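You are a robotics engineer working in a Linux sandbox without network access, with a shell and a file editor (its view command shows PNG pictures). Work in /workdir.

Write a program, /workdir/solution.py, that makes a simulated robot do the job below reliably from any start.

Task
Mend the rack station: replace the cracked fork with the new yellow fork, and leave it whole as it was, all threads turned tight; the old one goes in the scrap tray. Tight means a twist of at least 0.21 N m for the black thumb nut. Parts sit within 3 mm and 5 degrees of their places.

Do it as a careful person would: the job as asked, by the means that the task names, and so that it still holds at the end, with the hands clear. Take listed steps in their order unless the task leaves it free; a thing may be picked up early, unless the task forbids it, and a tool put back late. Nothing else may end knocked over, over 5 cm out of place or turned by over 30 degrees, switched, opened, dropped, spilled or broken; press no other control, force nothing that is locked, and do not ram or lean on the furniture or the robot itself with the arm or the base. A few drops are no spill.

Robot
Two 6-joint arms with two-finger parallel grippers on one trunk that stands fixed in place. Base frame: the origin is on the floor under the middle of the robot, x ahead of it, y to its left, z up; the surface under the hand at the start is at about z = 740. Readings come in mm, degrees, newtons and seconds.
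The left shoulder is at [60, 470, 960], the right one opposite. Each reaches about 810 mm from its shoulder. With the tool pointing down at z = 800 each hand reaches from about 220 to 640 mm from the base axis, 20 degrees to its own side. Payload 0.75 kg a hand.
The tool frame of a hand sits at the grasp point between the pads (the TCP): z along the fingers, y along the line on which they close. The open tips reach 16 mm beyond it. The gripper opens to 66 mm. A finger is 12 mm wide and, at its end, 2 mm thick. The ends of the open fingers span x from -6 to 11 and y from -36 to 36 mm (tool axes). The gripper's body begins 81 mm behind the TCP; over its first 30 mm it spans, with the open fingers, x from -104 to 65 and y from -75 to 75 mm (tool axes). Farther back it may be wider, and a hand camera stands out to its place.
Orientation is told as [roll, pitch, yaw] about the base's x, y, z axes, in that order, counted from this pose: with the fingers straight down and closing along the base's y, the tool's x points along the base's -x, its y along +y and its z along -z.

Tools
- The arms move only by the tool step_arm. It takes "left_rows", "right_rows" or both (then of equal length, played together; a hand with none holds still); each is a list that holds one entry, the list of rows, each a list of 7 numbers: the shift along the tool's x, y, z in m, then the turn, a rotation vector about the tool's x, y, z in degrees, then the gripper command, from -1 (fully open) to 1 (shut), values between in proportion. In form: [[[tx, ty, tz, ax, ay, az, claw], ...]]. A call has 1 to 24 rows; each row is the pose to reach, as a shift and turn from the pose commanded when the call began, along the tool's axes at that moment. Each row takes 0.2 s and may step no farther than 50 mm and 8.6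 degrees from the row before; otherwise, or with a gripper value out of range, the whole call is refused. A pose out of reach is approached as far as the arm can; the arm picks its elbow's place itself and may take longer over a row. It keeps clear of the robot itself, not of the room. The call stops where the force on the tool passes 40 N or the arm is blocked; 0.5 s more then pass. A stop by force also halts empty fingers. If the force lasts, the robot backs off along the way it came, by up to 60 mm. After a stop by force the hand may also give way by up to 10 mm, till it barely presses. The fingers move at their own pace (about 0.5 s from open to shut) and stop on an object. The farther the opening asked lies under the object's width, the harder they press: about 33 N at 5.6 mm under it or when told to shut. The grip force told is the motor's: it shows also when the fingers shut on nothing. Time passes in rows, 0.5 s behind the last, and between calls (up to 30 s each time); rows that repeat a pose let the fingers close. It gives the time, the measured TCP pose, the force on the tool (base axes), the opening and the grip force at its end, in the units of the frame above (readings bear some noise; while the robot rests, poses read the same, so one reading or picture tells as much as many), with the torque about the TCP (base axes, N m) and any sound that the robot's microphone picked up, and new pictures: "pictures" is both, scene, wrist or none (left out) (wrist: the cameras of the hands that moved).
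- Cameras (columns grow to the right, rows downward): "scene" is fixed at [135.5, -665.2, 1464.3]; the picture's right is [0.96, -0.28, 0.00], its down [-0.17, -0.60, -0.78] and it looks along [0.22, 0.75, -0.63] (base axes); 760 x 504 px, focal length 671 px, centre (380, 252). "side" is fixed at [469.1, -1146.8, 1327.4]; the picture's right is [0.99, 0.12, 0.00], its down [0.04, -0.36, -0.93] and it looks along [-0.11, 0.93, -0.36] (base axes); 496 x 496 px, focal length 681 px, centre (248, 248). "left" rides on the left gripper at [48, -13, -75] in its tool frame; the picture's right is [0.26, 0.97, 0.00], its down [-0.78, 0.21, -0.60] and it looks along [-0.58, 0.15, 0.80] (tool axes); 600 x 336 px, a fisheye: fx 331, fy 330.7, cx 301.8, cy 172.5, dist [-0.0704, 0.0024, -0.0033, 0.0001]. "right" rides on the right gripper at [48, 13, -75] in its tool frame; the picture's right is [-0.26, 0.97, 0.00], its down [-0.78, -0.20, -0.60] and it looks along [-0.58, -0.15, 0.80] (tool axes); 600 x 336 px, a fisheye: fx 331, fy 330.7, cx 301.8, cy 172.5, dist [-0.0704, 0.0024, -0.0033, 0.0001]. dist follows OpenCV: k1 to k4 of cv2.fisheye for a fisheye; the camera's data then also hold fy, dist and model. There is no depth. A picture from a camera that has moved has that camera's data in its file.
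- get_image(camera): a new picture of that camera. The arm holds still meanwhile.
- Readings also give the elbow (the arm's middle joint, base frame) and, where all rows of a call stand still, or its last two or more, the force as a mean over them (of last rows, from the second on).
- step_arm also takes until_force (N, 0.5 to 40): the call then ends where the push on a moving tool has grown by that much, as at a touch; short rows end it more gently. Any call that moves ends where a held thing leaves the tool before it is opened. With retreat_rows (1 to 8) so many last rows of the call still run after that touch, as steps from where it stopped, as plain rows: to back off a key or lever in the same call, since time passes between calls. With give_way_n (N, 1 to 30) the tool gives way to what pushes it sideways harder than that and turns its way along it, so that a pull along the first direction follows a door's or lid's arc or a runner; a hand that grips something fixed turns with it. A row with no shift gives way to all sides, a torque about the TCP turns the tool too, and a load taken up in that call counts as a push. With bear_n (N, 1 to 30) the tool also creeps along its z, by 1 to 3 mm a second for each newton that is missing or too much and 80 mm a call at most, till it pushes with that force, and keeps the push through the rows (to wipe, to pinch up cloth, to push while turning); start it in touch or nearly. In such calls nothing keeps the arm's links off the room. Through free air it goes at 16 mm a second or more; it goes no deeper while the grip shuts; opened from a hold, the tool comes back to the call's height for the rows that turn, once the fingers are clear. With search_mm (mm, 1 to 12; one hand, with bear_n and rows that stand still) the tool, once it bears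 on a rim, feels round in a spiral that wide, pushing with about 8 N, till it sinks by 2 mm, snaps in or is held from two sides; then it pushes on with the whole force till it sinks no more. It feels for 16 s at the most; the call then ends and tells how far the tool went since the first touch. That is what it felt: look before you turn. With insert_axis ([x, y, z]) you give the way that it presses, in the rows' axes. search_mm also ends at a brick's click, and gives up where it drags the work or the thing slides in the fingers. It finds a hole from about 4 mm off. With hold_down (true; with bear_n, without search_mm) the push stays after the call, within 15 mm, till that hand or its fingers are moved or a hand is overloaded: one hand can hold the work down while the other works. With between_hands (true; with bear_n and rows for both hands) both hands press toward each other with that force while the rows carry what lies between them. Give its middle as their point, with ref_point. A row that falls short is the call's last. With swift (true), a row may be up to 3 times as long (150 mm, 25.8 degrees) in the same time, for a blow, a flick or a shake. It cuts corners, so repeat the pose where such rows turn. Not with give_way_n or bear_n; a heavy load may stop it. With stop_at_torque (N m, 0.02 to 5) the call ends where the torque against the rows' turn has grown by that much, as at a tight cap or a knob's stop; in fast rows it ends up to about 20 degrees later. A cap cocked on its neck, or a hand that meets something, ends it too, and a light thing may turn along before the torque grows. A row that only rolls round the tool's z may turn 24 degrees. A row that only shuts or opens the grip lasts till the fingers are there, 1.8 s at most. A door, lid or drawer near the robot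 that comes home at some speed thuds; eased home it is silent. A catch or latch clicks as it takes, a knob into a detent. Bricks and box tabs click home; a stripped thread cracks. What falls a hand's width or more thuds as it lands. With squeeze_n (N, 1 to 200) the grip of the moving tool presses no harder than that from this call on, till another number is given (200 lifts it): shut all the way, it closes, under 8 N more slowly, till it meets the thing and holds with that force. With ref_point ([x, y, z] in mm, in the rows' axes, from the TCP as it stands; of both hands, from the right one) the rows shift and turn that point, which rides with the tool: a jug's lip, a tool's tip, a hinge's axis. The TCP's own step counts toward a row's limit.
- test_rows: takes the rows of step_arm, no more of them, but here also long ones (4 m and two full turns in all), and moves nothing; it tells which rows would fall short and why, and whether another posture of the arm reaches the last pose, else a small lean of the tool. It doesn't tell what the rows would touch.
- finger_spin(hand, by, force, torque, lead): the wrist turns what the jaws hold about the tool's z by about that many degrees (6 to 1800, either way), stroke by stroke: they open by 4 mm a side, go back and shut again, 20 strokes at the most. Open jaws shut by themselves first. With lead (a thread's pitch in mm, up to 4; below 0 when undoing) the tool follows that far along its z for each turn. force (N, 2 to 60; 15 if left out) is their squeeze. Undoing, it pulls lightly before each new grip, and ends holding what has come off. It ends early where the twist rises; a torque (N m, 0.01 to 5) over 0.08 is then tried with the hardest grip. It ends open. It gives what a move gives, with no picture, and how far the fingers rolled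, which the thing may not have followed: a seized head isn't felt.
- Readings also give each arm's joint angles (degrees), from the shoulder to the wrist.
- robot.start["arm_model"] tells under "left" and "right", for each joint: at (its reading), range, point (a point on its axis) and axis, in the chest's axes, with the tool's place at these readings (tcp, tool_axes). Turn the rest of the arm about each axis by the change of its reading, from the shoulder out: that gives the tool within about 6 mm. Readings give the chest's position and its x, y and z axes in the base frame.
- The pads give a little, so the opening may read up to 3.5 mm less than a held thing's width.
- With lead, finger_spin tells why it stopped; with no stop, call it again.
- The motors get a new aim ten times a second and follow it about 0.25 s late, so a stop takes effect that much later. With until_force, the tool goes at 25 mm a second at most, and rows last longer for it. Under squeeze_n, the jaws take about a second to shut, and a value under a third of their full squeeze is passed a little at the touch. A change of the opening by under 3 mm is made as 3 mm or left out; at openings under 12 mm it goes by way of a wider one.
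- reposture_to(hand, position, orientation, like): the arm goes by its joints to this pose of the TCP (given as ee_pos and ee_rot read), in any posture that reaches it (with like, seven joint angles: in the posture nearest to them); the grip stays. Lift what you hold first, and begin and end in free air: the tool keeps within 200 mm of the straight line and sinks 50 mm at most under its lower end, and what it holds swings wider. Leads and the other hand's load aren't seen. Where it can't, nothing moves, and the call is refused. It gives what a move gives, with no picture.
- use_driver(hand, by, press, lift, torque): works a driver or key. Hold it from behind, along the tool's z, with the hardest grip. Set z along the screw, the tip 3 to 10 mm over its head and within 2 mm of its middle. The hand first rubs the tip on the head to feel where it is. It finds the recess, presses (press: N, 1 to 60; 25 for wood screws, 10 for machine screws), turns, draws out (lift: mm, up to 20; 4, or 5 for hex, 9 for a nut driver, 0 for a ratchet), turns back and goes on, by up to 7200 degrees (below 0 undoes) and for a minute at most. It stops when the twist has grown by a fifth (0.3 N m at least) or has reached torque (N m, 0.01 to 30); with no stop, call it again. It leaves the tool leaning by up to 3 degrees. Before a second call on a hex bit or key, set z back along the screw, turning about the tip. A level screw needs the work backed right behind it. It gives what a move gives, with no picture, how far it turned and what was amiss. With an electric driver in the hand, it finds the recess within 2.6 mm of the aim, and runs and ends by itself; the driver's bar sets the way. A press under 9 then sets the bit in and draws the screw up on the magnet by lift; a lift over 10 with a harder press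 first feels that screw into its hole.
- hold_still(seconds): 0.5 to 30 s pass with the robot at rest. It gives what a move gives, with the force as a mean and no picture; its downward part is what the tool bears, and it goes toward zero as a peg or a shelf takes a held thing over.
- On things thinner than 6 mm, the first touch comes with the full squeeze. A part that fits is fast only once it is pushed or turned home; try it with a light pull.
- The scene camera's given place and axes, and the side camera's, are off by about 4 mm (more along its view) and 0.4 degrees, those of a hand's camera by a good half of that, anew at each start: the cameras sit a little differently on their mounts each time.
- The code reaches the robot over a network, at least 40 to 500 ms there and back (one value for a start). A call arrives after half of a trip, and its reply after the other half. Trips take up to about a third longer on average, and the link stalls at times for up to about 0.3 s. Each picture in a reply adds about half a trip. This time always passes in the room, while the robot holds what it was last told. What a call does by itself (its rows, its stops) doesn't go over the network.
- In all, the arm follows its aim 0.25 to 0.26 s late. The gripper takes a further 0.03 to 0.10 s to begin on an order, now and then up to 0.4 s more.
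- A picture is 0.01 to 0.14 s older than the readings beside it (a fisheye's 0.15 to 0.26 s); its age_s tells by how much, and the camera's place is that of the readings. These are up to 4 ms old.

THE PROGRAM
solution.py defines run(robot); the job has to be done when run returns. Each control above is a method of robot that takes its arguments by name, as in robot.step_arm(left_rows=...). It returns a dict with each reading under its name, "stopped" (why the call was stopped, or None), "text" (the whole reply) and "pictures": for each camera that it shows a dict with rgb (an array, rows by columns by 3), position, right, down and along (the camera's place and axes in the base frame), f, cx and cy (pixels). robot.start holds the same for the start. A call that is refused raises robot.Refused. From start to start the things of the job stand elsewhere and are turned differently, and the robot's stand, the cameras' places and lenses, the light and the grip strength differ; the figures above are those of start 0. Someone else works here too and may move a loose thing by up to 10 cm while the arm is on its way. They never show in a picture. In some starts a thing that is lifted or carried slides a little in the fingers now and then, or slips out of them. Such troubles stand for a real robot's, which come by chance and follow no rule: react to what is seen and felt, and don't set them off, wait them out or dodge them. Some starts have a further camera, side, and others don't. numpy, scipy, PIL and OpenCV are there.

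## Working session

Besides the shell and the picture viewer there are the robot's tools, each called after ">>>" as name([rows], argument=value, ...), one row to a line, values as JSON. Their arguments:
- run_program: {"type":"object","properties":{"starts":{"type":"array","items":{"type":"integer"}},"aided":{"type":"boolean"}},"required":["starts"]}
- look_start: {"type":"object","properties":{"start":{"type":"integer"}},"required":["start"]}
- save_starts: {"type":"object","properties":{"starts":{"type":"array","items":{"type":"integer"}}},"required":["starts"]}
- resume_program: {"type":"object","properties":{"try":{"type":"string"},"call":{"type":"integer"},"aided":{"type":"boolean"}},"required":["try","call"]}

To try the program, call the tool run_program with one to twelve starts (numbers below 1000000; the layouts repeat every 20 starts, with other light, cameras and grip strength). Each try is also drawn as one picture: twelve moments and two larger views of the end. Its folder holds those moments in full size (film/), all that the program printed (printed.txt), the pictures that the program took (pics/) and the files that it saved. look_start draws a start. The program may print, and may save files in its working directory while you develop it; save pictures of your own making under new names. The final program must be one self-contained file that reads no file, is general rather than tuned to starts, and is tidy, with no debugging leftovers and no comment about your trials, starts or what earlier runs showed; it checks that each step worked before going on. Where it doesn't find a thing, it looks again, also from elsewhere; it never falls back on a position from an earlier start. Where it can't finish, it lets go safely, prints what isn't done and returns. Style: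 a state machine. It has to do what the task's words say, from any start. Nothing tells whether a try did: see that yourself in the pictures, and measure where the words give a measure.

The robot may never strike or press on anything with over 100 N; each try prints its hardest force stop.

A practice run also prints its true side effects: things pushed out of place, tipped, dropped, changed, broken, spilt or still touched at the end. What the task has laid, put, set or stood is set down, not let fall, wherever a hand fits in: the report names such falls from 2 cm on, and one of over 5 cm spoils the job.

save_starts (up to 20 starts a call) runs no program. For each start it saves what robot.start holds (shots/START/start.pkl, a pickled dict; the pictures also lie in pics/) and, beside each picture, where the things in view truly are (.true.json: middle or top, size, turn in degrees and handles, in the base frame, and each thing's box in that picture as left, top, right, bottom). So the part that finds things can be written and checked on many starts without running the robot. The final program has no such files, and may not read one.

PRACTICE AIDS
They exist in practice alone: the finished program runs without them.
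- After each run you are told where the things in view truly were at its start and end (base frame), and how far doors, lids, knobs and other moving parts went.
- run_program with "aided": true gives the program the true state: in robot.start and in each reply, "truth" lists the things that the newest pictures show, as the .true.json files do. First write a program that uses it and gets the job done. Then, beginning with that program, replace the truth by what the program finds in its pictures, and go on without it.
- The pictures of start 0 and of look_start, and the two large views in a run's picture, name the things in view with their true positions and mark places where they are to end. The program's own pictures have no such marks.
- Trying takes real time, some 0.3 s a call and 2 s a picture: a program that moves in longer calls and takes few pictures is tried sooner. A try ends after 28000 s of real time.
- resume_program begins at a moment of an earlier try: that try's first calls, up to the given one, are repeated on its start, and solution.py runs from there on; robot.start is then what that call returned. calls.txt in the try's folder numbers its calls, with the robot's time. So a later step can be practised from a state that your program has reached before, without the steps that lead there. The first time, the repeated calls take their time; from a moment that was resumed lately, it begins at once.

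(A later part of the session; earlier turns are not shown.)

```bash
cd /workdir && cat dev/p5_arm.py; cat dev/rec.py; cat dev/xdrop.py; cat dev/r.sh dev/o.sh dev/ev.sh
```

```text
# --------------------------------------------------------------------------
# The arms
# --------------------------------------------------------------------------

TOOL_LENGTH = 199.75
FULL_REACH = 604.5
WRIST_REACH = 601.0
FULL_GAP = 66.0
PLAY = np.array([0.32, 0.8, 0.42, 0.09, 0.17, 0.36])
SAG = np.array([0.0, -0.03, -0.8, -0.1, 0.35, 0.0])
STRETCH_SAG = np.array([0.0, -0.36, 0.58, 0.0, -0.3, 0.0])
JOINT_MARGIN = np.array([5.0, 5.0, 5.0, 5.0, 5.0, 9.0])
LEAST_WRIST_BEND = 11.0
SOFT_LANDING = (8, 15, 15, 12, 9, 6, 4, 3, 2, 1.5, 1, 0.5, 0.2, 0, 0)
TIPS = pose((0, 0, 13))
WANDER = np.array([1.0, 1.0, 1.0, 0.4, 0.4, 0.4])


class Chain:
    """An arm's six joints."""

    def __init__(self, model, chest):
        used = [k for k, axis in enumerate(model["axis"]) if any(axis)]
        self.used = used
        self.rest = np.array(model["at"], float)[used]
        self.limits = np.array(model["range"], float)[used]
        self.limits[4, 0] = LEAST_WRIST_BEND
        self.axes = unit(np.array(model["axis"], float)[used] @ chest[:3, :3].T)
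        self.points = carry(chest, np.array(model["point"], float)[used])
        u, _, v = np.linalg.svd(np.array(model["tool_axes"], float).T)
        self.tool = chest @ pose(model["tcp"], u @ v)
        self.shoulder = self.points[1]
        self.clockwise = np.sign(self.axes[5] @ self.tool[:3, 2])

    def forward(self, joints):
        """The tool's pose, and how it is nudged by a degree of each joint."""
        link = np.eye(4)
        axes, points = [], []
        for axis, point, swing in zip(self.axes, self.points, turn(self.axes * (joints - self.rest)[:, None])):
            axes.append(link[:3, :3] @ axis)
            points.append(carry(link, point))
            link = link @ pose(point - swing @ point, swing)
        tool = link @ self.tool
        return tool, np.r_[np.radians(1) * np.cross(axes, tool[:3, 3] - points).T, np.array(axes).T]

    def seed(self, target):
        """Joint angles in the usual posture, with the shoulder and the wrist turned toward the target."""
        joints = self.rest.copy()
        before, after = self.tool[:2, 3] - self.shoulder[:2], target[:2, 3] - self.shoulder[:2]
        joints[0] += np.sign(self.axes[0][2]) * wrap(np.degrees(np.arctan2(*after[::-1]) - np.arctan2(*before[::-1])))
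        joints[5] += self.clockwise * yaw_of(inv(self.forward(joints)[0]) @ target)
        return joints

    def solve(self, target, joints):
        joints = np.array(joints, float)
        wrist = target[:3, 3] - TOOL_LENGTH * target[:3, 2] - self.shoulder
        target = pose(-unit(wrist) * max(np.linalg.norm(wrist) - FULL_REACH, 0)) @ target
        for _ in range(40):
            tool, jacobian = self.forward(joints)
            miss = between(tool, target)
            if np.abs(miss).max() < 0.003:
                break
            step = np.linalg.solve(jacobian.T @ jacobian + 1e-5 * np.eye(6), jacobian.T @ miss)
            joints += step * min(1, 15 / np.abs(step).max())
            joints[2] = max(joints[2], 14.0)
        return joints

    def stretch(self, tool):
        return np.linalg.norm(tool[:3, 3] - TOOL_LENGTH * tool[:3, 2] - self.shoulder)


class Arm:
    """One arm. Poses given to it are true ones; it allows for its own misreading and its joints' friction."""

    def __init__(self, robot, side):
        self.robot, self.side = robot, side
        start = robot.start
        u, _, v = np.linalg.svd(np.array(start["chest axes"], float).T)
        self.chain = Chain(start["arm_model"][side], pose(start["chest position"], u @ v))
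        self.absorb(start)
        self.aim = self.read.copy()
        self.claw = -1.0
        self.sag = SAG.copy()
        self.lead = np.zeros(6)
        self.bias = np.zeros(18)
        self.bias_doubt = spread(1.5, 1, 1, 2.5, 2.5, 2, 10, 10, 3, 1, 1, 1.5, *WANDER)
        self.last_seen = self.read.copy()
        view = View(start["pictures"][side])
        self.mount = inv(locate(view, fingers(self.gap), inv(view.told) @ self.read, spread(2, 2, 2.5, .25, .25, .25)).at)

    def absorb(self, reply):
        def value(name):
            return reply[f"{self.side}_{name}"]

        self.read = pose(value("ee_pos"), Rotation.from_euler("xyz", value("ee_rot"), degrees=True).as_matrix() @ DOWN)
        self.joints = self.chain.solve(self.read, np.array(value("joint angles"), float)[self.chain.used])
        self.gap, self.grip = value("finger_gap"), value("finger_force")
        self.force, self.torque = np.array(value("ft_force"), float), np.array(value("torque"), float)

    # What the arm reads against where it is.

    def bias_map(self, joints):
        return np.c_[self.chain.forward(joints)[1], np.eye(6), np.eye(6)]

    @property
    def tool(self):
        return nudge(self.read, self.bias_map(self.joints) @ self.bias)

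    @property
    def camera(self):
        return self.tool @ self.mount

    def as_read(self, target):
        read, joints = target, self.chain.seed(target)
        for _ in range(3):
            joints = self.chain.solve(read, joints)
            read = nudge(target, -self.bias_map(joints) @ self.bias)
        return read

    def wander(self):
        """Lets the local part of the misreading fade with the way travelled."""
        step = between(self.last_seen, self.read)
        kept = np.exp(-(1.0 + np.linalg.norm(step[:3]) + np.linalg.norm(step[3:])) / 150)
        fade = np.r_[np.ones(12), np.full(6, kept)]
        self.bias *= fade
        self.bias_doubt *= np.outer(fade, fade)
        self.bias_doubt[12:, 12:] += (1 - kept ** 2) * spread(*WANDER)
        self.last_seen = self.read.copy()

    def tool_doubt(self):
        mapping = self.bias_map(self.joints)
        return mapping @ self.bias_doubt @ mapping.T

    def learn(self, tool, doubt):
        """Takes in that the tool is at this pose, which leaves this doubt."""
        mapping = self.bias_map(self.joints)
        before = self.tool_doubt()
        gain = self.bias_doubt @ mapping.T @ np.linalg.inv(before)
        self.bias = self.bias + gain @ (between(self.read, tool) - mapping @ self.bias)
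        self.bias_doubt = self.bias_doubt - gain @ (before - doubt) @ gain.T

    # Seeing.

    def look(self):
        view = View(self.robot.get_image(camera=self.side)["pictures"][self.side])
        view.blockers = seen_from(self.mount, fingers(self.gap))
        self.wander()
        return view

    def sight(self, view, group, at, doubt=np.zeros((6, 6)), others=(), least=0.5):
        """Finds a group near the pose at, and learns from that where the tool is. Gives its pose and the fit."""
        tool, own = self.tool, self.tool_doubt()
        back = inv(self.camera)
        turned = np.kron(np.eye(2), back[:3, :3])
        lever = np.eye(6)
        lever[:3, 3:] = np.radians(1) * np.cross(np.eye(3), at[:3, 3] - tool[:3, 3]).T
        moved = -turned @ lever
        prior = moved @ own @ moved.T + turned @ doubt @ turned.T
        fit = locate(view, group, back @ at, prior, seen_from(self.camera, others))
        if fit.score < least:
            return None, fit
        known = np.linalg.inv(prior)
        at = nudge(at, doubt @ turned.T @ known @ between(back @ at, fit.at))
        gain = own @ moved.T @ known
        self.learn(at @ inv(self.mount @ fit.at), own - gain @ (prior - fit.doubt) @ gain.T)
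        return at, fit

    # Moving.

    def within_reach(self, target, lift=0.0):
        """The target, leant about the fingertips as little as lets the arm reach it and a lift above it."""
        high = raised(target, lift)
        spare = WRIST_REACH + self.chain.stretch(high) - self.chain.stretch(self.as_read(high))
        axis = unit(np.cross(target[:3, 3] - self.chain.shoulder, UP))
        for lean in np.arange(0, 45, 0.5):
            leant = nudge(target @ TIPS, np.r_[0, 0, 0, lean * axis]) @ inv(TIPS)
            if self.chain.stretch(raised(leant, lift)) <= spare:
                break
        return leant

    def joints_at(self, read):
        joints = self.chain.solve(read, self.chain.seed(read))
        joints[5] = wrap(joints[5])
        return joints

    def reaches(self, target, lift):
        """Whether the target and a lift above it lie within the arm's length and its joints' ranges."""
        if self.chain.stretch(raised(target, lift)) > WRIST_REACH + 25:
            return False
        read = self.as_read(raised(target, lift))
        joints = self.joints_at(read)
        low, high = self.chain.limits.T + JOINT_MARGIN * np.array([[1], [-1]])
        return self.chain.stretch(read) <= WRIST_REACH + 1 and bool(np.all((joints > low) & (joints < high)))

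    def send(self, aims, **options):
        """Plays commanded poses as rows."""
        rows = []
        for aim in aims:
            step = inv(self.aim) @ aim
            rows.append([*map(float, step[:3, 3] / 1000), *map(float, turn_of(step)), float(self.claw)])
        reply = self.robot.step_arm(**{f"{self.side}_rows": [rows]}, **options)
        self.absorb(reply)
        self.aim = self.read if reply["stopped"] or "out of reach" in reply["text"] else aims[-1]
        return reply

    def play_joints(self, path):
        """Plays commanded joint angles, in as many rows and calls as they need."""
        aims, last = [], self.aim
        for joints in path:
            step = between(last, self.chain.forward(joints)[0])
            count = int(max(np.linalg.norm(step[:3]) / 48, np.linalg.norm(step[3:]) / 8.2)) + 1
            aims += [nudge(last, step * (k + 1) / count) for k in range(count)]
            last = aims[-1]
        for k in range(0, len(aims), 24):
            reply = self.send(aims[k:k + 24])
            if self.aim is self.read:
                break
        return reply

    def follow(self, way, free=True, fade=1.0):
        """Goes through these joint angles, each joint led by its friction's play; free moves teach the sag."""
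        begin, path = self.joints, []
        for before, joints in zip([begin, *way], way):
            self.lead = np.clip(fade * self.lead + (joints - before) / 0.1, -1, 1)
            path.append(joints + self.sag + STRETCH_SAG / np.sin(np.radians(joints[2] / 2)) + self.lead * PLAY)
        reply = self.play_joints(path)
        if free and not reply["stopped"]:
            short = way[-1] - self.joints
            self.sag += 0.5 * short / max(1.0, np.abs(short).max() / 1.5)
        return reply

    def course(self, begin, end, pace):
        """Read poses on the straight way, with the wrist turning the way that its range allows."""
        twist = self.chain.clockwise * (self.joints_at(end)[5] - self.joints_at(begin)[5])
        step = between(begin, end @ rolled(-twist))
        count = int(max(np.linalg.norm(step[:3]) / pace, np.linalg.norm(step[3:] + twist * end[:3, 2]) / 7)) + 1
        shares = [*np.arange(1, count) / count, 1 - 0.4 / count, 1 - 0.1 / count, 1, 1]
        return [nudge(begin, step * share) @ rolled(twist * share) for share in shares]

    def way_through(self, reads):
        way = [self.joints]
        for read in reads:
            way.append(self.chain.solve(read, way[-1]))
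        return way[1:]

    def go(self, target, pace=30.0, free=True, wiggle=0.0):
        """Goes straight to the target by pace a row, the wrist circling by wiggle degrees on the way."""
        way = self.way_through(self.course(self.read, self.as_read(self.within_reach(target)), pace))
        for k in range(len(way) - 3):
            way[k] = way[k] + wiggle * np.array([0, 0, 0, np.cos(1.1 * k), np.sin(1.1 * k), 2 * np.sin(0.7 * k)])
        return self.follow(way, free)

    def settle(self, target, flat, height):
        """Lands on the target anew until it is met within flat and height, which widen try by try. Tells if it is."""
        goal = self.as_read(target)
        for slack in (1, 1, 1.2, 1.4, 1.7, 2.0, 2.3, 2.6):
            miss = between(self.read, goal) / slack
            if np.linalg.norm(miss[:2]) <= flat and abs(miss[2]) <= height and np.abs(miss[3:]).max() <= flat:
                return True
            self.follow(self.way_through(raised(goal, rise) for rise in SOFT_LANDING), fade=0.8)
        return False

    @property
    def twist(self):
        """Where the wrist stands in its range, clockwise from above."""
        return self.chain.clockwise * self.joints[5]

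    def roll(self, angle, pace=23.0, rest=0, **options):
        """Turns the wrist alone, clockwise from above for angles above zero, and rests for so many rows."""
        count = int(abs(angle) / pace) + 1
        aims = [self.aim @ rolled(angle * (k + 1) / count) for k in range(count)]
        reply = self.send(aims + aims[-1:] * rest, **options)
        if reply["stopped"]:
            self.follow([self.joints], free=False)
        return reply

    @property
    def resistance(self):
        """The torque against a clockwise turn of the wrist."""
        return -self.torque @ self.read[:3, 2]

    def fingers_to(self, gap, **options):
        self.claw = 1 - 2 * gap / FULL_GAP
        return self.send([self.aim] * 2, **options)


def hand_at(x, y, z, yaw, lean=0.0):
    """The tool pointing down, its fingers swung by lean away from its camera's side."""
    return upright(x, y, z, yaw) @ tipped(-lean) @ pose(matrix=DOWN)


def pinch_at(x, y, z, yaw, lean=0.0):
    """The same, with the middle of the fingertips at that place."""
    return hand_at(x, y, z, yaw, lean) @ pose((-3.5, 0, -14))


def drawn_up(tool, height):
    """The tool moved upward along the faces of its fingers."""
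    return pose(height * unit(UP - tool[2, 1] * tool[:3, 1])) @ tool




# ---- development wrapper ----
import pickle as _pk, traceback as _tb, sys as _sys, io as _io, os as _os, glob as _glob, time as _time
np.set_printoptions(precision=1,suppress=True,linewidth=200)
_out=open('out.txt','w')
class _Rec:
    def __init__(s,r,start,n0=0): s.__dict__.update(r=r,start=start,log=[('start',{},start)],n0=n0,last=r.start,seen={})
    @property
    def n(s): return s.n0+len(s.log)-1
    def __getattr__(s,n):
        a=getattr(s.r,n)
        if n=='Refused': return a
        def f(**k):
            res=a(**k); s.log.append((n,k,res)); s.__dict__['last']={**s.last,**res}
            if res.get('stopped') and 'torque grew' not in res['stopped'] or res.get('sound'): say('  !',str(res.get('stopped'))[:90],res.get('sound') or '')
            if 'out of reach' in res.get('text',''): say('  ! out of reach')
            return res
        return f
def say(*a): print(REC.n,*[('%.2f'%x if isinstance(x,(float,np.floating)) else x) for x in a],file=_out,flush=True)
def _nm(J,shape): return {BASE:'base',NUT:'nut',BAR:'bar',OLD_FORK:'old',NEW_FORK:'new',HOLDER:'holder',TRAY:'tray'}.get(shape,'fingers')
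_TN={'old':'cracked fork','new':'yellow fork','bar':'clamp bar','nut':'black thumb nut','holder':'empty tool holder','tray':'scrap tray'}
def _truth(J,part,at):
    T=REC.last.get('truth') or []; S0=getattr(J,'S0',None)
    c=[t for t in T if t['name']==_TN[_nm(J,part.shape)]]
    if not c or S0 is None: return ''
    mid=carry(S0@inv(J.station)@at,part.shape.middle); t=min(c,key=lambda t:np.linalg.norm(t['centre']-mid))
    return 'true-belief %s yaw %.0f tilt %.0f/%.0f'%(np.round(t['centre']-mid).astype(int),wrap(t['yaw']+90-yaw_of(S0@inv(J.station)@at),180) if part.period else 0,t['tilt'],tilt_of(at))
def _odd(J):
    r=[]
    for t in REC.last.get('truth',[]):
        c=[p for p in J.kit.all if _TN[_nm(J,p.shape)]==t['name'] and p.at is not None and p.place is not Place.LOST]
        if t['name'] in _TN.values() and not any(np.linalg.norm(carry(J.S0@inv(J.station)@p.at,p.shape.middle)-t['centre'])<5 and t['tilt']<5 for p in c):
            r.append('%s %s yaw %d tilt %d'%(t['name'],carry(inv(J.S0),t['centre']).astype(int),t['yaw'],t['tilt']))
    return r
def _patch(cls,name):
    def deco(f):
        old=getattr(cls,name); setattr(cls,name,lambda *a,**k:f(old,*a,**k))
    return deco
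@_patch(Arm,'sight')
def _(old,arm,view,group,at,*a,**k):
    t0=arm.tool; r=old(arm,view,group,at,*a,**k); nm=_nm(JOB,group[0][0]); d=between(t0,arm.tool)
    if nm=='base':
        if r[1].count>20 and (r[1].score<.42 or np.abs(d).max()>2 and STATE not in('SURVEY','APPROACH')) or VERB: say('  see',arm.side[0],r[1].score,r[1].count,d)
    elif nm=='nut' and STATE in LOUD and a and a[0][2,2]>4: say('  gauge',r[1].score,r[1].count,'h',float(JOB.nut_height()),'saw',None if r[0] is None else float(r[0][2,3]-836))
    elif r[0] is None or r[1].score<.52 or np.abs(between(at,r[0])).max()>2.5 or VERB: say('  '+nm,r[1].score,r[1].count,None if r[0] is None else between(at,r[0])[[0,1,5]],d if np.abs(d).max()>1 else '')
    return r
@_patch(Job,'watch_load')
def _(old,J,arm,view,load):
    h=J.held; old(J,arm,view,load); d=between(h,J.held); back=inv(arm.tool@arm.mount); at=inv(arm.mount)@J.held
    e=Edges(view,load.group,at,[(s,back@p) for s,p in J.things()]); sc=e.score(at)
    if VERB or sc<.45 or np.abs(d).max()>2.5: say('  held',sc,len(e.points),d,_truth(J,load,arm.tool@J.held))
@_patch(Job,'pick_out')
def _(old,J,view,camera,group,*a,**k):
    r=old(J,view,camera,group,*a,**k); (VERB or STATE!='SURVEY' or STATE in LOUD) and say('  pick',_nm(J,group[0][0]),r[1],None if r[0] is None else (r[0][:2,3],round(yaw_of(r[0])))); return r
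def _rel(J):
    m=J.move; arm=m.arm
    if m.part.place is Place.HAND: return 'part',between(pose(),inv(m.target)@arm.tool@J.held)
    return 'tool',between(pose(),inv(m.part.at@m.grip)@arm.tool)[:3]
@_patch(Job,'go')
def _(old,J,arm,target,**k):
    try: old(J,arm,target,**k)
    finally:
        if (VERB or STATE in LOUD) and J.move and k.get('pace',30)<3: say('  go' if k.get('free') is False else '  fly',_rel(J)[1],'lag %.1f'%between(arm.tool,target)[2],'Fz %.0f'%arm.force[2])
@_patch(Arm,'settle')
def _(old,arm,target,*a,**k):
    n=REC.n; r=old(arm,target,*a,**k)
    if VERB or REC.n-n>5: say('  settle',REC.n-n,between(arm.tool,target))
    return r
@_patch(Arm,'roll')
def _(old,arm,angle,*a,**k):
    t=arm.twist; r=old(arm,angle,*a,**k)
    if arm.gap<35 and (VERB or STATE in LOUD): say('  roll %.0f got %.1f'%(angle,arm.twist-t),'T',float(arm.resistance),'e5 %.1f'%yaw_of(inv(arm.read)@arm.aim),'z',float((inv(JOB.station)@arm.tool)[2,3]),'gap',arm.gap)
    return r
@_patch(Job,'is_missing')
def _(old,J,part,sights,least=.5):
    fits=[locate(v,part.group,inv(c)@part.at,turned_doubt(PLACE_DOUBT,inv(c)),seen_from(c,J.things(part))) for v,c in sights]
    sc=[f.score for f in fits if f.count>=25]; r=old(J,part,sights,least)
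    if sc and (max(sc)<least+.12 or STATE in LOUD): say('  shows',part.name,['%.2f/%d'%(f.score,f.count) for f in fits],'MISSING' if r else '')
    return r
def _tip(at): return round(float(np.degrees(np.arccos(np.clip(at[2,2],-1,1)))))
@_patch(Finder,'hint')
def _(old,F,sights,*a):
    t0=_time.process_time(); r=old(F,sights,*a); say('  hint',len(sights),None if r is None else (carry(inv(F.station),F.part.middle(r)).astype(int),_tip(r)),'%.0fs'%(_time.process_time()-t0)); return r
@_patch(Finder,'identify')
def _(old,F,hint,sights):
    t0=_time.process_time(); r=old(F,hint,sights); say('  ident',len(sights),float(r[0]),carry(inv(F.station),F.part.middle(r[1])).astype(int),'tip',_tip(r[1]),_truth(JOB,F.part,r[1]),'%.0fs'%(_time.process_time()-t0)); return r
@_patch(Finder,'note')
def _(old,F,at):
    old(F,at); say('  FOUND',F.part.name,F.part.place.name)
def _objects(J): return dict([('robot',J.robot),('job',J),('kit',J.kit)]+[(a.side,a) for a in J.arms]+[(p.name,p) for p in J.kit.all])
_SKIP=('robot','chain','shape','grips','cloud','arms','kit','all','seat','width','opening','lead_','rest','period','tint','top','name','pinches','lies','lays','sames','twins')
def _snap(J,state):
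    objs=_objects(J); ids={id(o):k for k,o in objs.items()}
    data={k:{a:(('MOVE',vars(v)) if isinstance(v,Move) else ('PLACE',v.name) if isinstance(v,Place) else v) for a,v in vars(o).items() if a not in _SKIP and not (a=='lead' and isinstance(o,Part))} for k,o in objs.items() if k not in('robot','kit')}
    class P(_pk.Pickler):
        def persistent_id(s,o): return ids.get(id(o)) or ('@'+o.name if isinstance(o,Place) else None)
    b=_io.BytesIO(); P(b).dump(data); SNAPS[REC.n]=(state.name,b.getvalue())
def _restore(J,blob):
    objs=_objects(J)
    class U(_pk.Unpickler):
        def persistent_load(s,k): return Place[k[1:]] if k[0]=='@' else objs[k]
    for k,d in U(_io.BytesIO(blob)).load().items():
        for a,v in d.items(): setattr(objs[k],a,Move(**v[1]) if isinstance(v,tuple) and v and isinstance(v[0],str) and v[0]=='MOVE' else Place[v[1]] if isinstance(v,tuple) and v and isinstance(v[0],str) and v[0]=='PLACE' else v)
def _state(st):
    @_patch(Job,st.name.lower())
    def _(old,J):
        global STATE
        STATE=st.name; _snap(J,st); m=J.move; t0=_time.process_time()
        if st.name=='APPROACH':
            gi=[i for i,q in enumerate(m.part.grips) if np.allclose(q,m.grip)] if m.lay is None else 'lay %d leans %.0f %.0f'%(m.lay,tilt_of(m.start@m.grip),tilt_of(m.target@m.grip))
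            say('==',m.part.name,m.arm.side,'grip',gi,'~%.0f'%tilt_of(m.grip),'%.0f'%m.arm.chain.stretch(J.station@m.part.seat@m.grip),m.part.place.name,'->',m.goal.name,(inv(J.station)@m.target)[:2,3],'t=%d'%REC.last['time_s'])
        elif st.name not in('CHOOSE','GRASP','SET_DOWN','UNSCREW','SURVEY'): say(st.name)
        try: r=old(J)
        except Exception as e: say('  SETBACK',repr(e)[:200]); raise
        finally:
            if st.name=='SEARCH' and hasattr(J,'S0'): say('  truth',_odd(J))
        if st.name=='SURVEY':
            tr={t['name']:t for t in REC.start.get('truth',[])}
            if 'clamp bar' in tr: J.S0=upright(*tr['clamp bar']['centre'][:2],740)
            cv2.imwrite('ground.png',np.clip(Relief(J.ground,J.things()).heights[0]-740,0,127).astype(np.uint8)[::-1,::-1]*2)
        if st.name in('LOWER_ON','SLIDE_IN') and _truth(J,m.part,m.part.at): say('  placed',between(m.target,m.part.at),_truth(J,m.part,m.part.at))
        if _time.process_time()-t0>25: say('  cpu',_time.process_time()-t0)
        return r
for _s in State:
    if _s.name!='DONE': _state(_s)
SNAPS={}; STATE=''; EXP=None; FIX=lambda J:None
exec(open('/workdir/dev/opts.py').read())
def run(robot):
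    global REC,JOB
    try:
        if RESUME:
            old=_pk.load(open(_glob.glob('/workdir/runs/%s*/snaps.pkl'%RESUME[0])[0],'rb')); name,blob=old['snaps'][RESUME[1]]
            SNAPS.update({k:v for k,v in old['snaps'].items() if k<RESUME[1]})
            REC=_Rec(robot,old['start'],RESUME[1]); JOB=Job(REC); _restore(JOB,blob); FIX(JOB); EXP(JOB) if EXP else JOB.run(State[name])
        else:
            REC=_Rec(robot,robot.start); JOB=Job(REC); EXP(JOB) if EXP else JOB.run()
        say('END t=%d setbacks %d'%(REC.last['time_s'],JOB.setbacks),[p.name for p,g in JOB.kit.undone()] or '')
    except Exception: say(_tb.format_exc()); print(_tb.format_exc()[-900:])
    finally:
        _pk.dump(dict(start=REC.start,snaps=SNAPS),open('snaps.pkl','wb')); _pk.dump([None]*REC.n0+REC.log,open('log.pkl','wb'))
# drop hook: opens the fingers for a moment after some way travelled with a load
DROP=dict(left=None,move=None,done=0,rng=None)
def arm_drop(J,chance=1.0,span=(15,260),most=99,only=None):
    rng=np.random.default_rng(int(abs(REC.start['left_ee_pos'][0]*1000+REC.start['right_ft_force'][0]*10))+SEED)
    @_patch(Arm,'send')
    def _(old,arm,aims,**k):
        m=J.move
        if not(m and m.arm is arm and m.part.place is Place.HAND and arm.claw>.9): return old(arm,aims,**k)
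        if DROP['move'] is not m:
            DROP['move']=m; ok=DROP['done']<most and rng.random()<chance and (only is None or _nm(J,m.part.shape) in only)
            DROP['left']=rng.uniform(*span) if ok else None
        if DROP['left'] is None: return old(arm,aims,**k)
        way=np.cumsum([np.linalg.norm(a[:3,3]-b[:3,3]) for a,b in zip([arm.aim]+aims,aims)]); i=int(np.searchsorted(way,DROP['left'])); DROP['left']-=way[-1]
        if i>=len(aims): return old(arm,aims,**k)
        i=min(i,17); DROP['left']=None; DROP['done']+=1; aims=aims[:i+3]; aims=aims+[aims[-1]]*(i+7-len(aims)); rows=[]
        say('  DROP',m.part.name,'at',(inv(J.station)@arm.tool@inv(arm.aim)@aims[i]@J.held)[:3,3].astype(int))
        for j,aim in enumerate(aims):
            st=inv(arm.aim)@aim; rows.append([*map(float,st[:3,3]/1000),*map(float,turn_of(st)),1-2*min(arm.gap+14,66)/66 if i<=j<i+4 else 1.0])
        r=REC.step_arm(**{arm.side+'_rows':[rows]}); arm.absorb(r)
        if not r['stopped']:
            r=REC.step_arm(**{arm.side+'_rows':[[[0,0,0,0,0,0,1.]]*2]}); arm.absorb(r); arm.read=aims[-1]
        arm.aim=arm.read
        return r
# sh dev/r.sh [RUN CALL] [LOUD states]
if [ -n "$2" ]; then R="('$1',$2)"; else R=None; fi
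echo "RESUME=$R; VERB=False; LOUD='$3'.split(',')" > /workdir/dev/opts.py; sh /workdir/dev/mk.sh rec.py
sed 's/  */ /g; s/\.0,/,/g; s/\.0\]/]/g; s/\[ /[/g; s/ \]/]/g; s/(the readings.*//; s/the force on the tool passed its limit/FORCE/' /workdir/runs/$1*/out.txt | cut -c1-${2:-170}
# sh dev/ev.sh RUN_startS [before] [after] : lines round setbacks
sh /workdir/dev/o.sh $1 | grep -B${2:-3} -A${3:-6} SETBACK
```

```bash
cd /workdir && sh dev/o.sh 041_start46 | head -70
```

```text
8 == the tool holder left grip [0] ~0 519 SEAT -> TABLE [-180.9 254.3] t=16
26 DROP the tool holder at [-113 4 22]
28 SETBACK Setback('the tool holder has left the hand')
28 RECOVER
30 SEARCH
40 hint 1 (array([-109, 24, 61]), 0) 11s
49 ident 3 0.73 [-109 22 62] tip 0 true-belief [1 1 0] yaw -1 tilt 0/0 19s
49 FOUND the tool holder TABLE
49 truth []
49 cpu 33.45
49 == the right nut left grip [] ~0 597 SEAT -> TABLE [-105.4 119.6] t=138
124 == the left nut left grip [] ~0 532 SEAT -> TABLE [29.4 150.1] t=321
179 DROP the left nut at [17 105 94]
181 SETBACK Setback('the left nut has left the hand')
181 RECOVER
183 SEARCH
190 hint 1 (array([17, 102, 9]), 0) 2s
197 ident 3 0.67 [17 103 9] tip 0 true-belief [-1 -1 0] yaw 0 tilt 0/0 9s
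197 FOUND the left nut TABLE
197 truth ['yellow fork [42 242 7] yaw -14 tilt 0', 'scrap tray [-15 -200 12] yaw -90 tilt 0']
197 == the clamp bar left grip [2] ~14 525 SEAT -> TABLE [-165.4 104.4] t=497
232 == the cracked fork left grip [11] ~10 507 SEAT -> TABLE [-104.7 -90.5] t=578
268 == the cracked fork right grip [4] ~32 620 TABLE -> TRAY [12.2 -206.3] t=650
293 DROP the cracked fork at [3 -199 41]
295 SETBACK Setback('the cracked fork has left the hand')
295 RECOVER
297 SEARCH
303 hint 1 None 6s
303 hint 2 None 6s
305 hint 3 (array([39, 245, 6]), 0) 9s
313 ident 3 0.67 [40 243 6] tip 0 true-belief [-69 -438 5] yaw -76 tilt 0/0 28s
313 FOUND the cracked fork TABLE
313 truth ['yellow fork [42 242 7] yaw -14 tilt 0', 'cracked fork [-28 -194 11] yaw -90 tilt 0']
313 cpu 50.30
313 == the cracked fork left grip [0] ~20 499 TABLE -> TABLE [-113.8 -68.9] t=776
348 == the cracked fork right grip [0] ~20 638 TABLE -> TRAY [11. -198.] t=873
370 tray 0.99 27 [0. 4.6 0.2] 
374 SETBACK Setback('the cracked fork does not come to stand')
374 RECOVER
388 == the cracked fork right grip [1] ~18 639 TABLE -> TRAY [11. -193.5] t=961
415 SETBACK Setback('the cracked fork does not come to stand')
415 RECOVER
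428 == the cracked fork right grip [1] ~18 639 TABLE -> TRAY [-4.6 -208.6] t=1049
449 SETBACK Setback('the cracked fork does not come to stand')
449 RECOVER
462 == the cracked fork right grip [7] ~10 653 TABLE -> TRAY [10.2 -192.8] t=1120
487 SETBACK Setback('the cracked fork does not come to stand')
487 RECOVER
501 == the cracked fork right grip [0] ~20 638 TABLE -> TRAY [26.9 -208.9] t=1205
521 SETBACK Setback('the cracked fork does not come to stand')
521 RECOVER
535 == the cracked fork right grip [1] ~18 639 TABLE -> TRAY [-5. -192.4] t=1273
561 SETBACK Setback('the cracked fork does not come to stand')
561 RECOVER
575 == the cracked fork right grip [4] ~32 620 TABLE -> TRAY [10.5 -200.6] t=1358
595 SETBACK Setback('the cracked fork does not come to stand')
595 RECOVER
617 == the cracked fork right grip [10] ~8 653 TABLE -> TRAY [-39.6 -202.6] t=1445
642 SETBACK Setback('the cracked fork does not come to stand')
642 RECOVER
656 == the cracked fork right grip [0] ~20 638 TABLE -> TRAY [-5.6 -191.9] t=1527
679 SETBACK Setback('the cracked fork does not come to stand')
679 RECOVER
695 == the cracked fork right grip [1] ~18 639 TABLE -> TRAY [26.1 -191.8] t=1611
728 SETBACK Setback('the cracked fork does not come to stand')
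728 RECOVER
756 == the cracked fork right grip [4] ~32 620 TABLE -> TRAY [-39.4 -185.9] t=1739
779 SETBACK Setback('the cracked fork does not come to stand')
779 RECOVER
794 == the cracked fork right grip [4] ~32 620 TABLE -> TRAY [19.4 -191.9] t=1818
```

```bash
cd /workdir && sh dev/o.sh 041_start34 | head -70; echo ------; sh dev/o.sh 041_start43 | head -120
```

```text
9 == the tool holder right grip [0] ~0 542 SEAT -> TABLE [-179.9 -285.] t=17
41 == the right nut right grip [] ~0 557 SEAT -> TABLE [-90. -90.] t=92
99 DROP the right nut at [-76 -82 41]
101 SETBACK Setback('the right nut has left the hand')
101 RECOVER
103 SEARCH
109 hint 1 (array([-30, -107, 9]), 0) 3s
116 ident 3 0.78 [-26 -105 9] tip 180 true-belief [0 0 0] yaw 0 tilt 180/0 9s
116 FOUND the right nut ASTRAY
116 truth ['black thumb nut [-26 -106 9] yaw -140 tilt 180']
116 == the right nut right grip lay 95 leans 30 55 ~30 549 ASTRAY -> TABLE [-100.2 -98.2] t=271
120 nut 0.82 82 [0.4 -0.2 -0.] 
143 held 0.83 58 [-1.1 -0.5 3.5 0. -1.7 -0.1] true-belief [0 0 1] yaw 0 tilt 98/87
151 SEARCH
156 hint 1 (array([-98, -89, 14]), 94) 3s
163 ident 3 0.84 [-98 -88 15] tip 90 true-belief [0 1 0] yaw 0 tilt 90/90 9s
163 FOUND the right nut ASTRAY
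163 truth ['black thumb nut [-99 -88 15] yaw 26 tilt 90']
163 == the right nut right grip lay 0 leans 38 54 ~54 695 ASTRAY -> TABLE [-60. -90.] t=381
190 SEARCH
198 hint 1 (array([-56, -87, 9]), 0) 3s
206 ident 3 0.82 [-56 -87 9] tip 0 true-belief [1 0 0] yaw 0 tilt 0/0 10s
206 FOUND the right nut TABLE
206 truth []
206 == the left nut right grip [] ~5 599 SEAT -> TABLE [-120. -60.] t=490
268 held 0.80 57 [-0. -0.8 -3. 0.2 1.6 -0.] true-belief [0 0 1] yaw 0 tilt 6/2
278 held 0.83 57 [1.2 -0.2 1.8 0.1 5. -0.] true-belief [0 0 -1] yaw 0 tilt 7/5
285 == the clamp bar right grip [3] ~14 551 SEAT -> TABLE [-180. -75.] t=681
302 DROP the clamp bar at [6 0 113]
304 SETBACK Setback('the clamp bar has left the hand')
304 RECOVER
306 SEARCH
312 shows the cracked fork ['0.53/264', '0.55/182'] 
312 hint 1 (array([0, 0, 89]), 0) 5s
318 ident 3 0.71 [0 0 89] tip 0 true-belief [-1 0 1] yaw 0 tilt 0/0 21s
318 FOUND the clamp bar SEAT
318 truth []
318 cpu 29.12
318 == the clamp bar right grip [3] ~14 551 SEAT -> TABLE [-180. -75.] t=750
346 == the cracked fork right grip [0] ~20 517 SEAT -> TRAY [11. -195.8] t=823
363 DROP the cracked fork at [-10 -83 111]
365 SETBACK Setback('the cracked fork has left the hand')
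365 RECOVER
367 SEARCH
373 shows the right nut ['0.55/87', '0.34/87'] 
373 hint 1 (array([-49, -139, 56]), 84) 8s
393 ident 3 0.77 [-30 -99 19] tip 167 true-belief [0 0 0] yaw -89 tilt 168/13 39s
393 FOUND the cracked fork ASTRAY
393 truth ['cracked fork [-31 -99 19] yaw 92 tilt 168', 'scrap tray [-14 -204 12] yaw -91 tilt 0']
393 cpu 50.12
393 SETBACK DeadEnd('no hand can move the cracked fork')
393 RECOVER
393 SETBACK DeadEnd('no hand can move the cracked fork')
393 RECOVER
393 SETBACK DeadEnd('no hand can move the cracked fork')
393 RECOVER
393 RETIRE
394 END t=957 setbacks 32 ['the cracked fork', 'the yellow fork', 'the clamp bar', 'the left nut', 'the right nut', 'the tool holder']
------
10 == the tool holder right grip [0] ~0 540 SEAT -> TABLE [-178.4 -286.] t=16
41 == the right nut right grip [] ~0 545 SEAT -> TABLE [-89.5 -90.5] t=83
97 DROP the right nut at [-41 -67 114]
99 SETBACK Setback('the right nut has left the hand')
99 RECOVER
101 SEARCH
107 shows the yellow fork ['0.00/0', '0.62/268'] 
107 shows the clamp bar ['0.59/199', '0.61/159'] 
107 hint 1 (array([-131, -96, 8]), 0) 3s
114 ident 3 0.85 [-131 -95 10] tip 180 true-belief [1 0 -1] yaw 0 tilt 180/0 8s
114 FOUND the right nut ASTRAY
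114 truth ['black thumb nut [-130 -95 9] yaw -31 tilt 180']
114 == the right nut right grip lay 95 leans 30 55 ~30 549 ASTRAY -> TABLE [-176.9 -115.1] t=243
117 nut 0.88 82 [0.7 0. -0.] 
127 DROP the right nut at [-152 -112 47]
129 SETBACK Setback('the right nut has left the hand')
129 RECOVER
131 SEARCH
136 shows the yellow fork ['0.00/0', '0.56/264'] 
136 hint 1 (array([-146, -72, 8]), 0) 3s
146 see l 0.90 198 [-7. -2.4 -3.3 0.2 0.7 0.8]
146 ident 3 0.84 [-144 -74 9] tip 180 true-belief [1 0 -1] yaw 0 tilt 180/0 10s
146 FOUND the right nut ASTRAY
146 truth ['black thumb nut [-144 -74 9] yaw 19 tilt 180']
146 == the right nut right grip lay 95 leans 36 49 ~36 533 ASTRAY -> TABLE [-126.2 -99.] t=320
156 nut 0.93 83 [-0.3 -0.2 -0.] 
158 nut 0.00 79 None 
158 SETBACK Setback('the right nut is not where it was')
158 RECOVER
160 SEARCH
170 shows the yellow fork ['0.55/25', '0.55/267'] 
170 hint 1 (array([-180, -121, 9]), 0) 3s
197 ident 3 0.78 [-177 -125 10] tip 180 true-belief [-1 1 -2] yaw 0 tilt 180/0 8s
197 FOUND the right nut ASTRAY
197 truth ['black thumb nut [-178 -125 9] yaw 34 tilt 180']
197 == the right nut right grip lay 95 leans 30 55 ~30 548 ASTRAY -> TABLE [-176.8 -130.1] t=430
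208 nut 0.90 80 [-1. 0.3 0.] 
221 held 0.82 61 [-0.9 -0.5 2.8 0. -0.6 -0.1] true-belief [0 2 1] yaw 0 tilt 97/86
229 SEARCH
242 shows the yellow fork ['0.47/251', '0.00/0'] MISSING
242 truth ['yellow fork [-96 144 7] yaw -91 tilt 0', 'black thumb nut [-181 -120 15] yaw -165 tilt 90']
242 SEARCH
249 hint 1 (array([-97, 144, 8]), 1) 3s
260 ident 3 0.59 [-97 145 7] tip 0 true-belief [1 -1 0] yaw 0 tilt 0/0 26s
260 hint 2 None 4s
262 hint 3 None 10s
263 hint 4 None 7s
264 hint 5 None 7s
264 FOUND the yellow fork TABLE
264 truth ['black thumb nut [-181 -120 15] yaw -165 tilt 90']
264 cpu 61.88
264 SEARCH
269 shows the yellow fork ['0.53/250', '0.00/0'] 
269 hint 1 (array([-180, -121, 14]), 94) 3s
293 ident 3 0.77 [-180 -121 15] tip 93 true-belief [-1 1 0] yaw 0 tilt 90/87 7s
293 FOUND the right nut ASTRAY
293 truth ['black thumb nut [-181 -120 15] yaw -165 tilt 90']
293 == the right nut right grip lay 15 leans 36 45 ~60 421 ASTRAY -> TABLE [-88.8 -107.9] t=670
323 SEARCH
329 hint 1 (array([-88, -104, 8]), 0) 4s
346 ident 3 0.75 [-87 -104 9] tip 0 true-belief [1 1 0] yaw 0 tilt 0/0 10s
346 FOUND the right nut TABLE
346 truth []
346 == the left nut right grip [] ~3 603 SEAT -> TABLE [-149.3 -120.8] t=770
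378 settle 8 [1.1 1.8 1.9 0.1 -0.1 -0.1]
378 SETBACK Setback("the fingers don't get around the left nut")
378 RECOVER
380 == the left nut right grip [] ~3 604 SEAT -> TABLE [-149.3 -120.8] t=857
421 settle 6 [0.7 0.7 -0.9 0.2 -0.2 -0.1]
436 DROP the left nut at [-28 13 114]
438 SETBACK Setback('the left nut has left the hand')
438 RECOVER
440 SEARCH
446 hint 1 (array([-40, 62, 9]), 0) 3s
453 ident 3 0.57 [-69 22 88] tip 176 true-belief [0 0 0] yaw 0 tilt 180/4 10s
453 hint 2 None 4s
455 hint 3 (array([-69, 15, 89]), 0) 4s
463 ident 3 0.76 [-70 22 89] tip 180 true-belief [1 0 -1] yaw 0 tilt 180/0 11s
463 FOUND the left nut ASTRAY
463 truth ['black thumb nut [-69 23 89] yaw -166 tilt 180']
463 cpu 38.51
463 == the left nut left grip lay 95 leans 60 25 ~60 568 ASTRAY -> TABLE [7.3 169.8] t=1073
468 nut 0.00 0 None 
468 SETBACK Setback('the left nut is not where it was')
468 RECOVER
470 SEARCH
476 hint 1 (array([-69, 23, 89]), 180) 3s
486 ident 3 0.78 [-69 22 89] tip 180 true-belief [1 0 0] yaw 0 tilt 180/0 10s
486 FOUND the left nut ASTRAY
486 truth ['black thumb nut [-69 23 89] yaw -166 tilt 180']
486 == the left nut left grip lay 95 leans 48 37 ~48 589 ASTRAY -> TABLE [-114.5 234.6] t=1142
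519 SEARCH
526 shows the clamp bar ['0.61/89', '0.47/107'] 
526 hint 1 (array([-103, 238, 15]), 94) 2s
533 ident 3 0.72 [-103 238 15] tip 90 true-belief [1 -1 0] yaw 0 tilt 90/90 10s
533 FOUND the left nut ASTRAY
533 truth ['black thumb nut [-103 238 15] yaw 118 tilt 90']
533 == the left nut left grip lay 0 leans 36 54 ~54 741 ASTRAY -> TABLE [29.2 150.2] t=1250
551 held 0.67 72 [-0.1 -0.3 2.3 0.4 7.2 -0.7] true-belief [0 2 3] yaw 0 tilt 1/7
553 SETBACK Setback('the left nut does not come to stand')
553 RECOVER
559 held 0.73 65 [-0.5 0.1 -0.8 -0.1 -8.5 0.] true-belief [1 -1 1] yaw 0 tilt 83/81
567 SEARCH
572 hint 1 (array([-102, 237, 13]), 90) 2s
580 ident 3 0.72 [-102 237 15] tip 90 true-belief [1 -1 0] yaw 0 tilt 90/90 10s
580 FOUND the left nut ASTRAY
580 truth ['black thumb nut [-102 237 15] yaw 119 tilt 90']
580 == the left nut left grip lay 0 leans 38 54 ~54 528 ASTRAY -> TABLE [-151.4 254.2] t=1358
595 nut 0.51 62 [-0.4 -0.3 -0.9] 
597 held 0.72 65 [-1.1 -0.2 1.9 0.4 -4.6 -0.5] true-belief [1 -2 0] yaw 0 tilt 90/89
600 held 0.57 82 [0. -0.2 3.3 0.2 10.2 -0.4] true-belief [5 -1 3] yaw 0 tilt 2/10
608 SEARCH
617 hint 1 (array([-148, 253, 9]), 0) 2s
633 ident 3 0.75 [-147 254 9] tip 0 true-belief [1 0 0] yaw 0 tilt 0/0 8s
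633 FOUND the left nut TABLE
633 truth []
633 == the clamp bar right grip [3] ~14 538 SEAT -> TABLE [-149.3 -120.8] t=1472
664 == the cracked fork right grip [0] ~20 517 SEAT -> TRAY [11.4 -201.6] t=1532
696 == the yellow fork left grip [4] ~32 594 TABLE -> TABLE [-105.3 58.6] t=1585
722 == the yellow fork right grip [0] ~20 517 TABLE -> SEAT [0. 0.] t=1632
```

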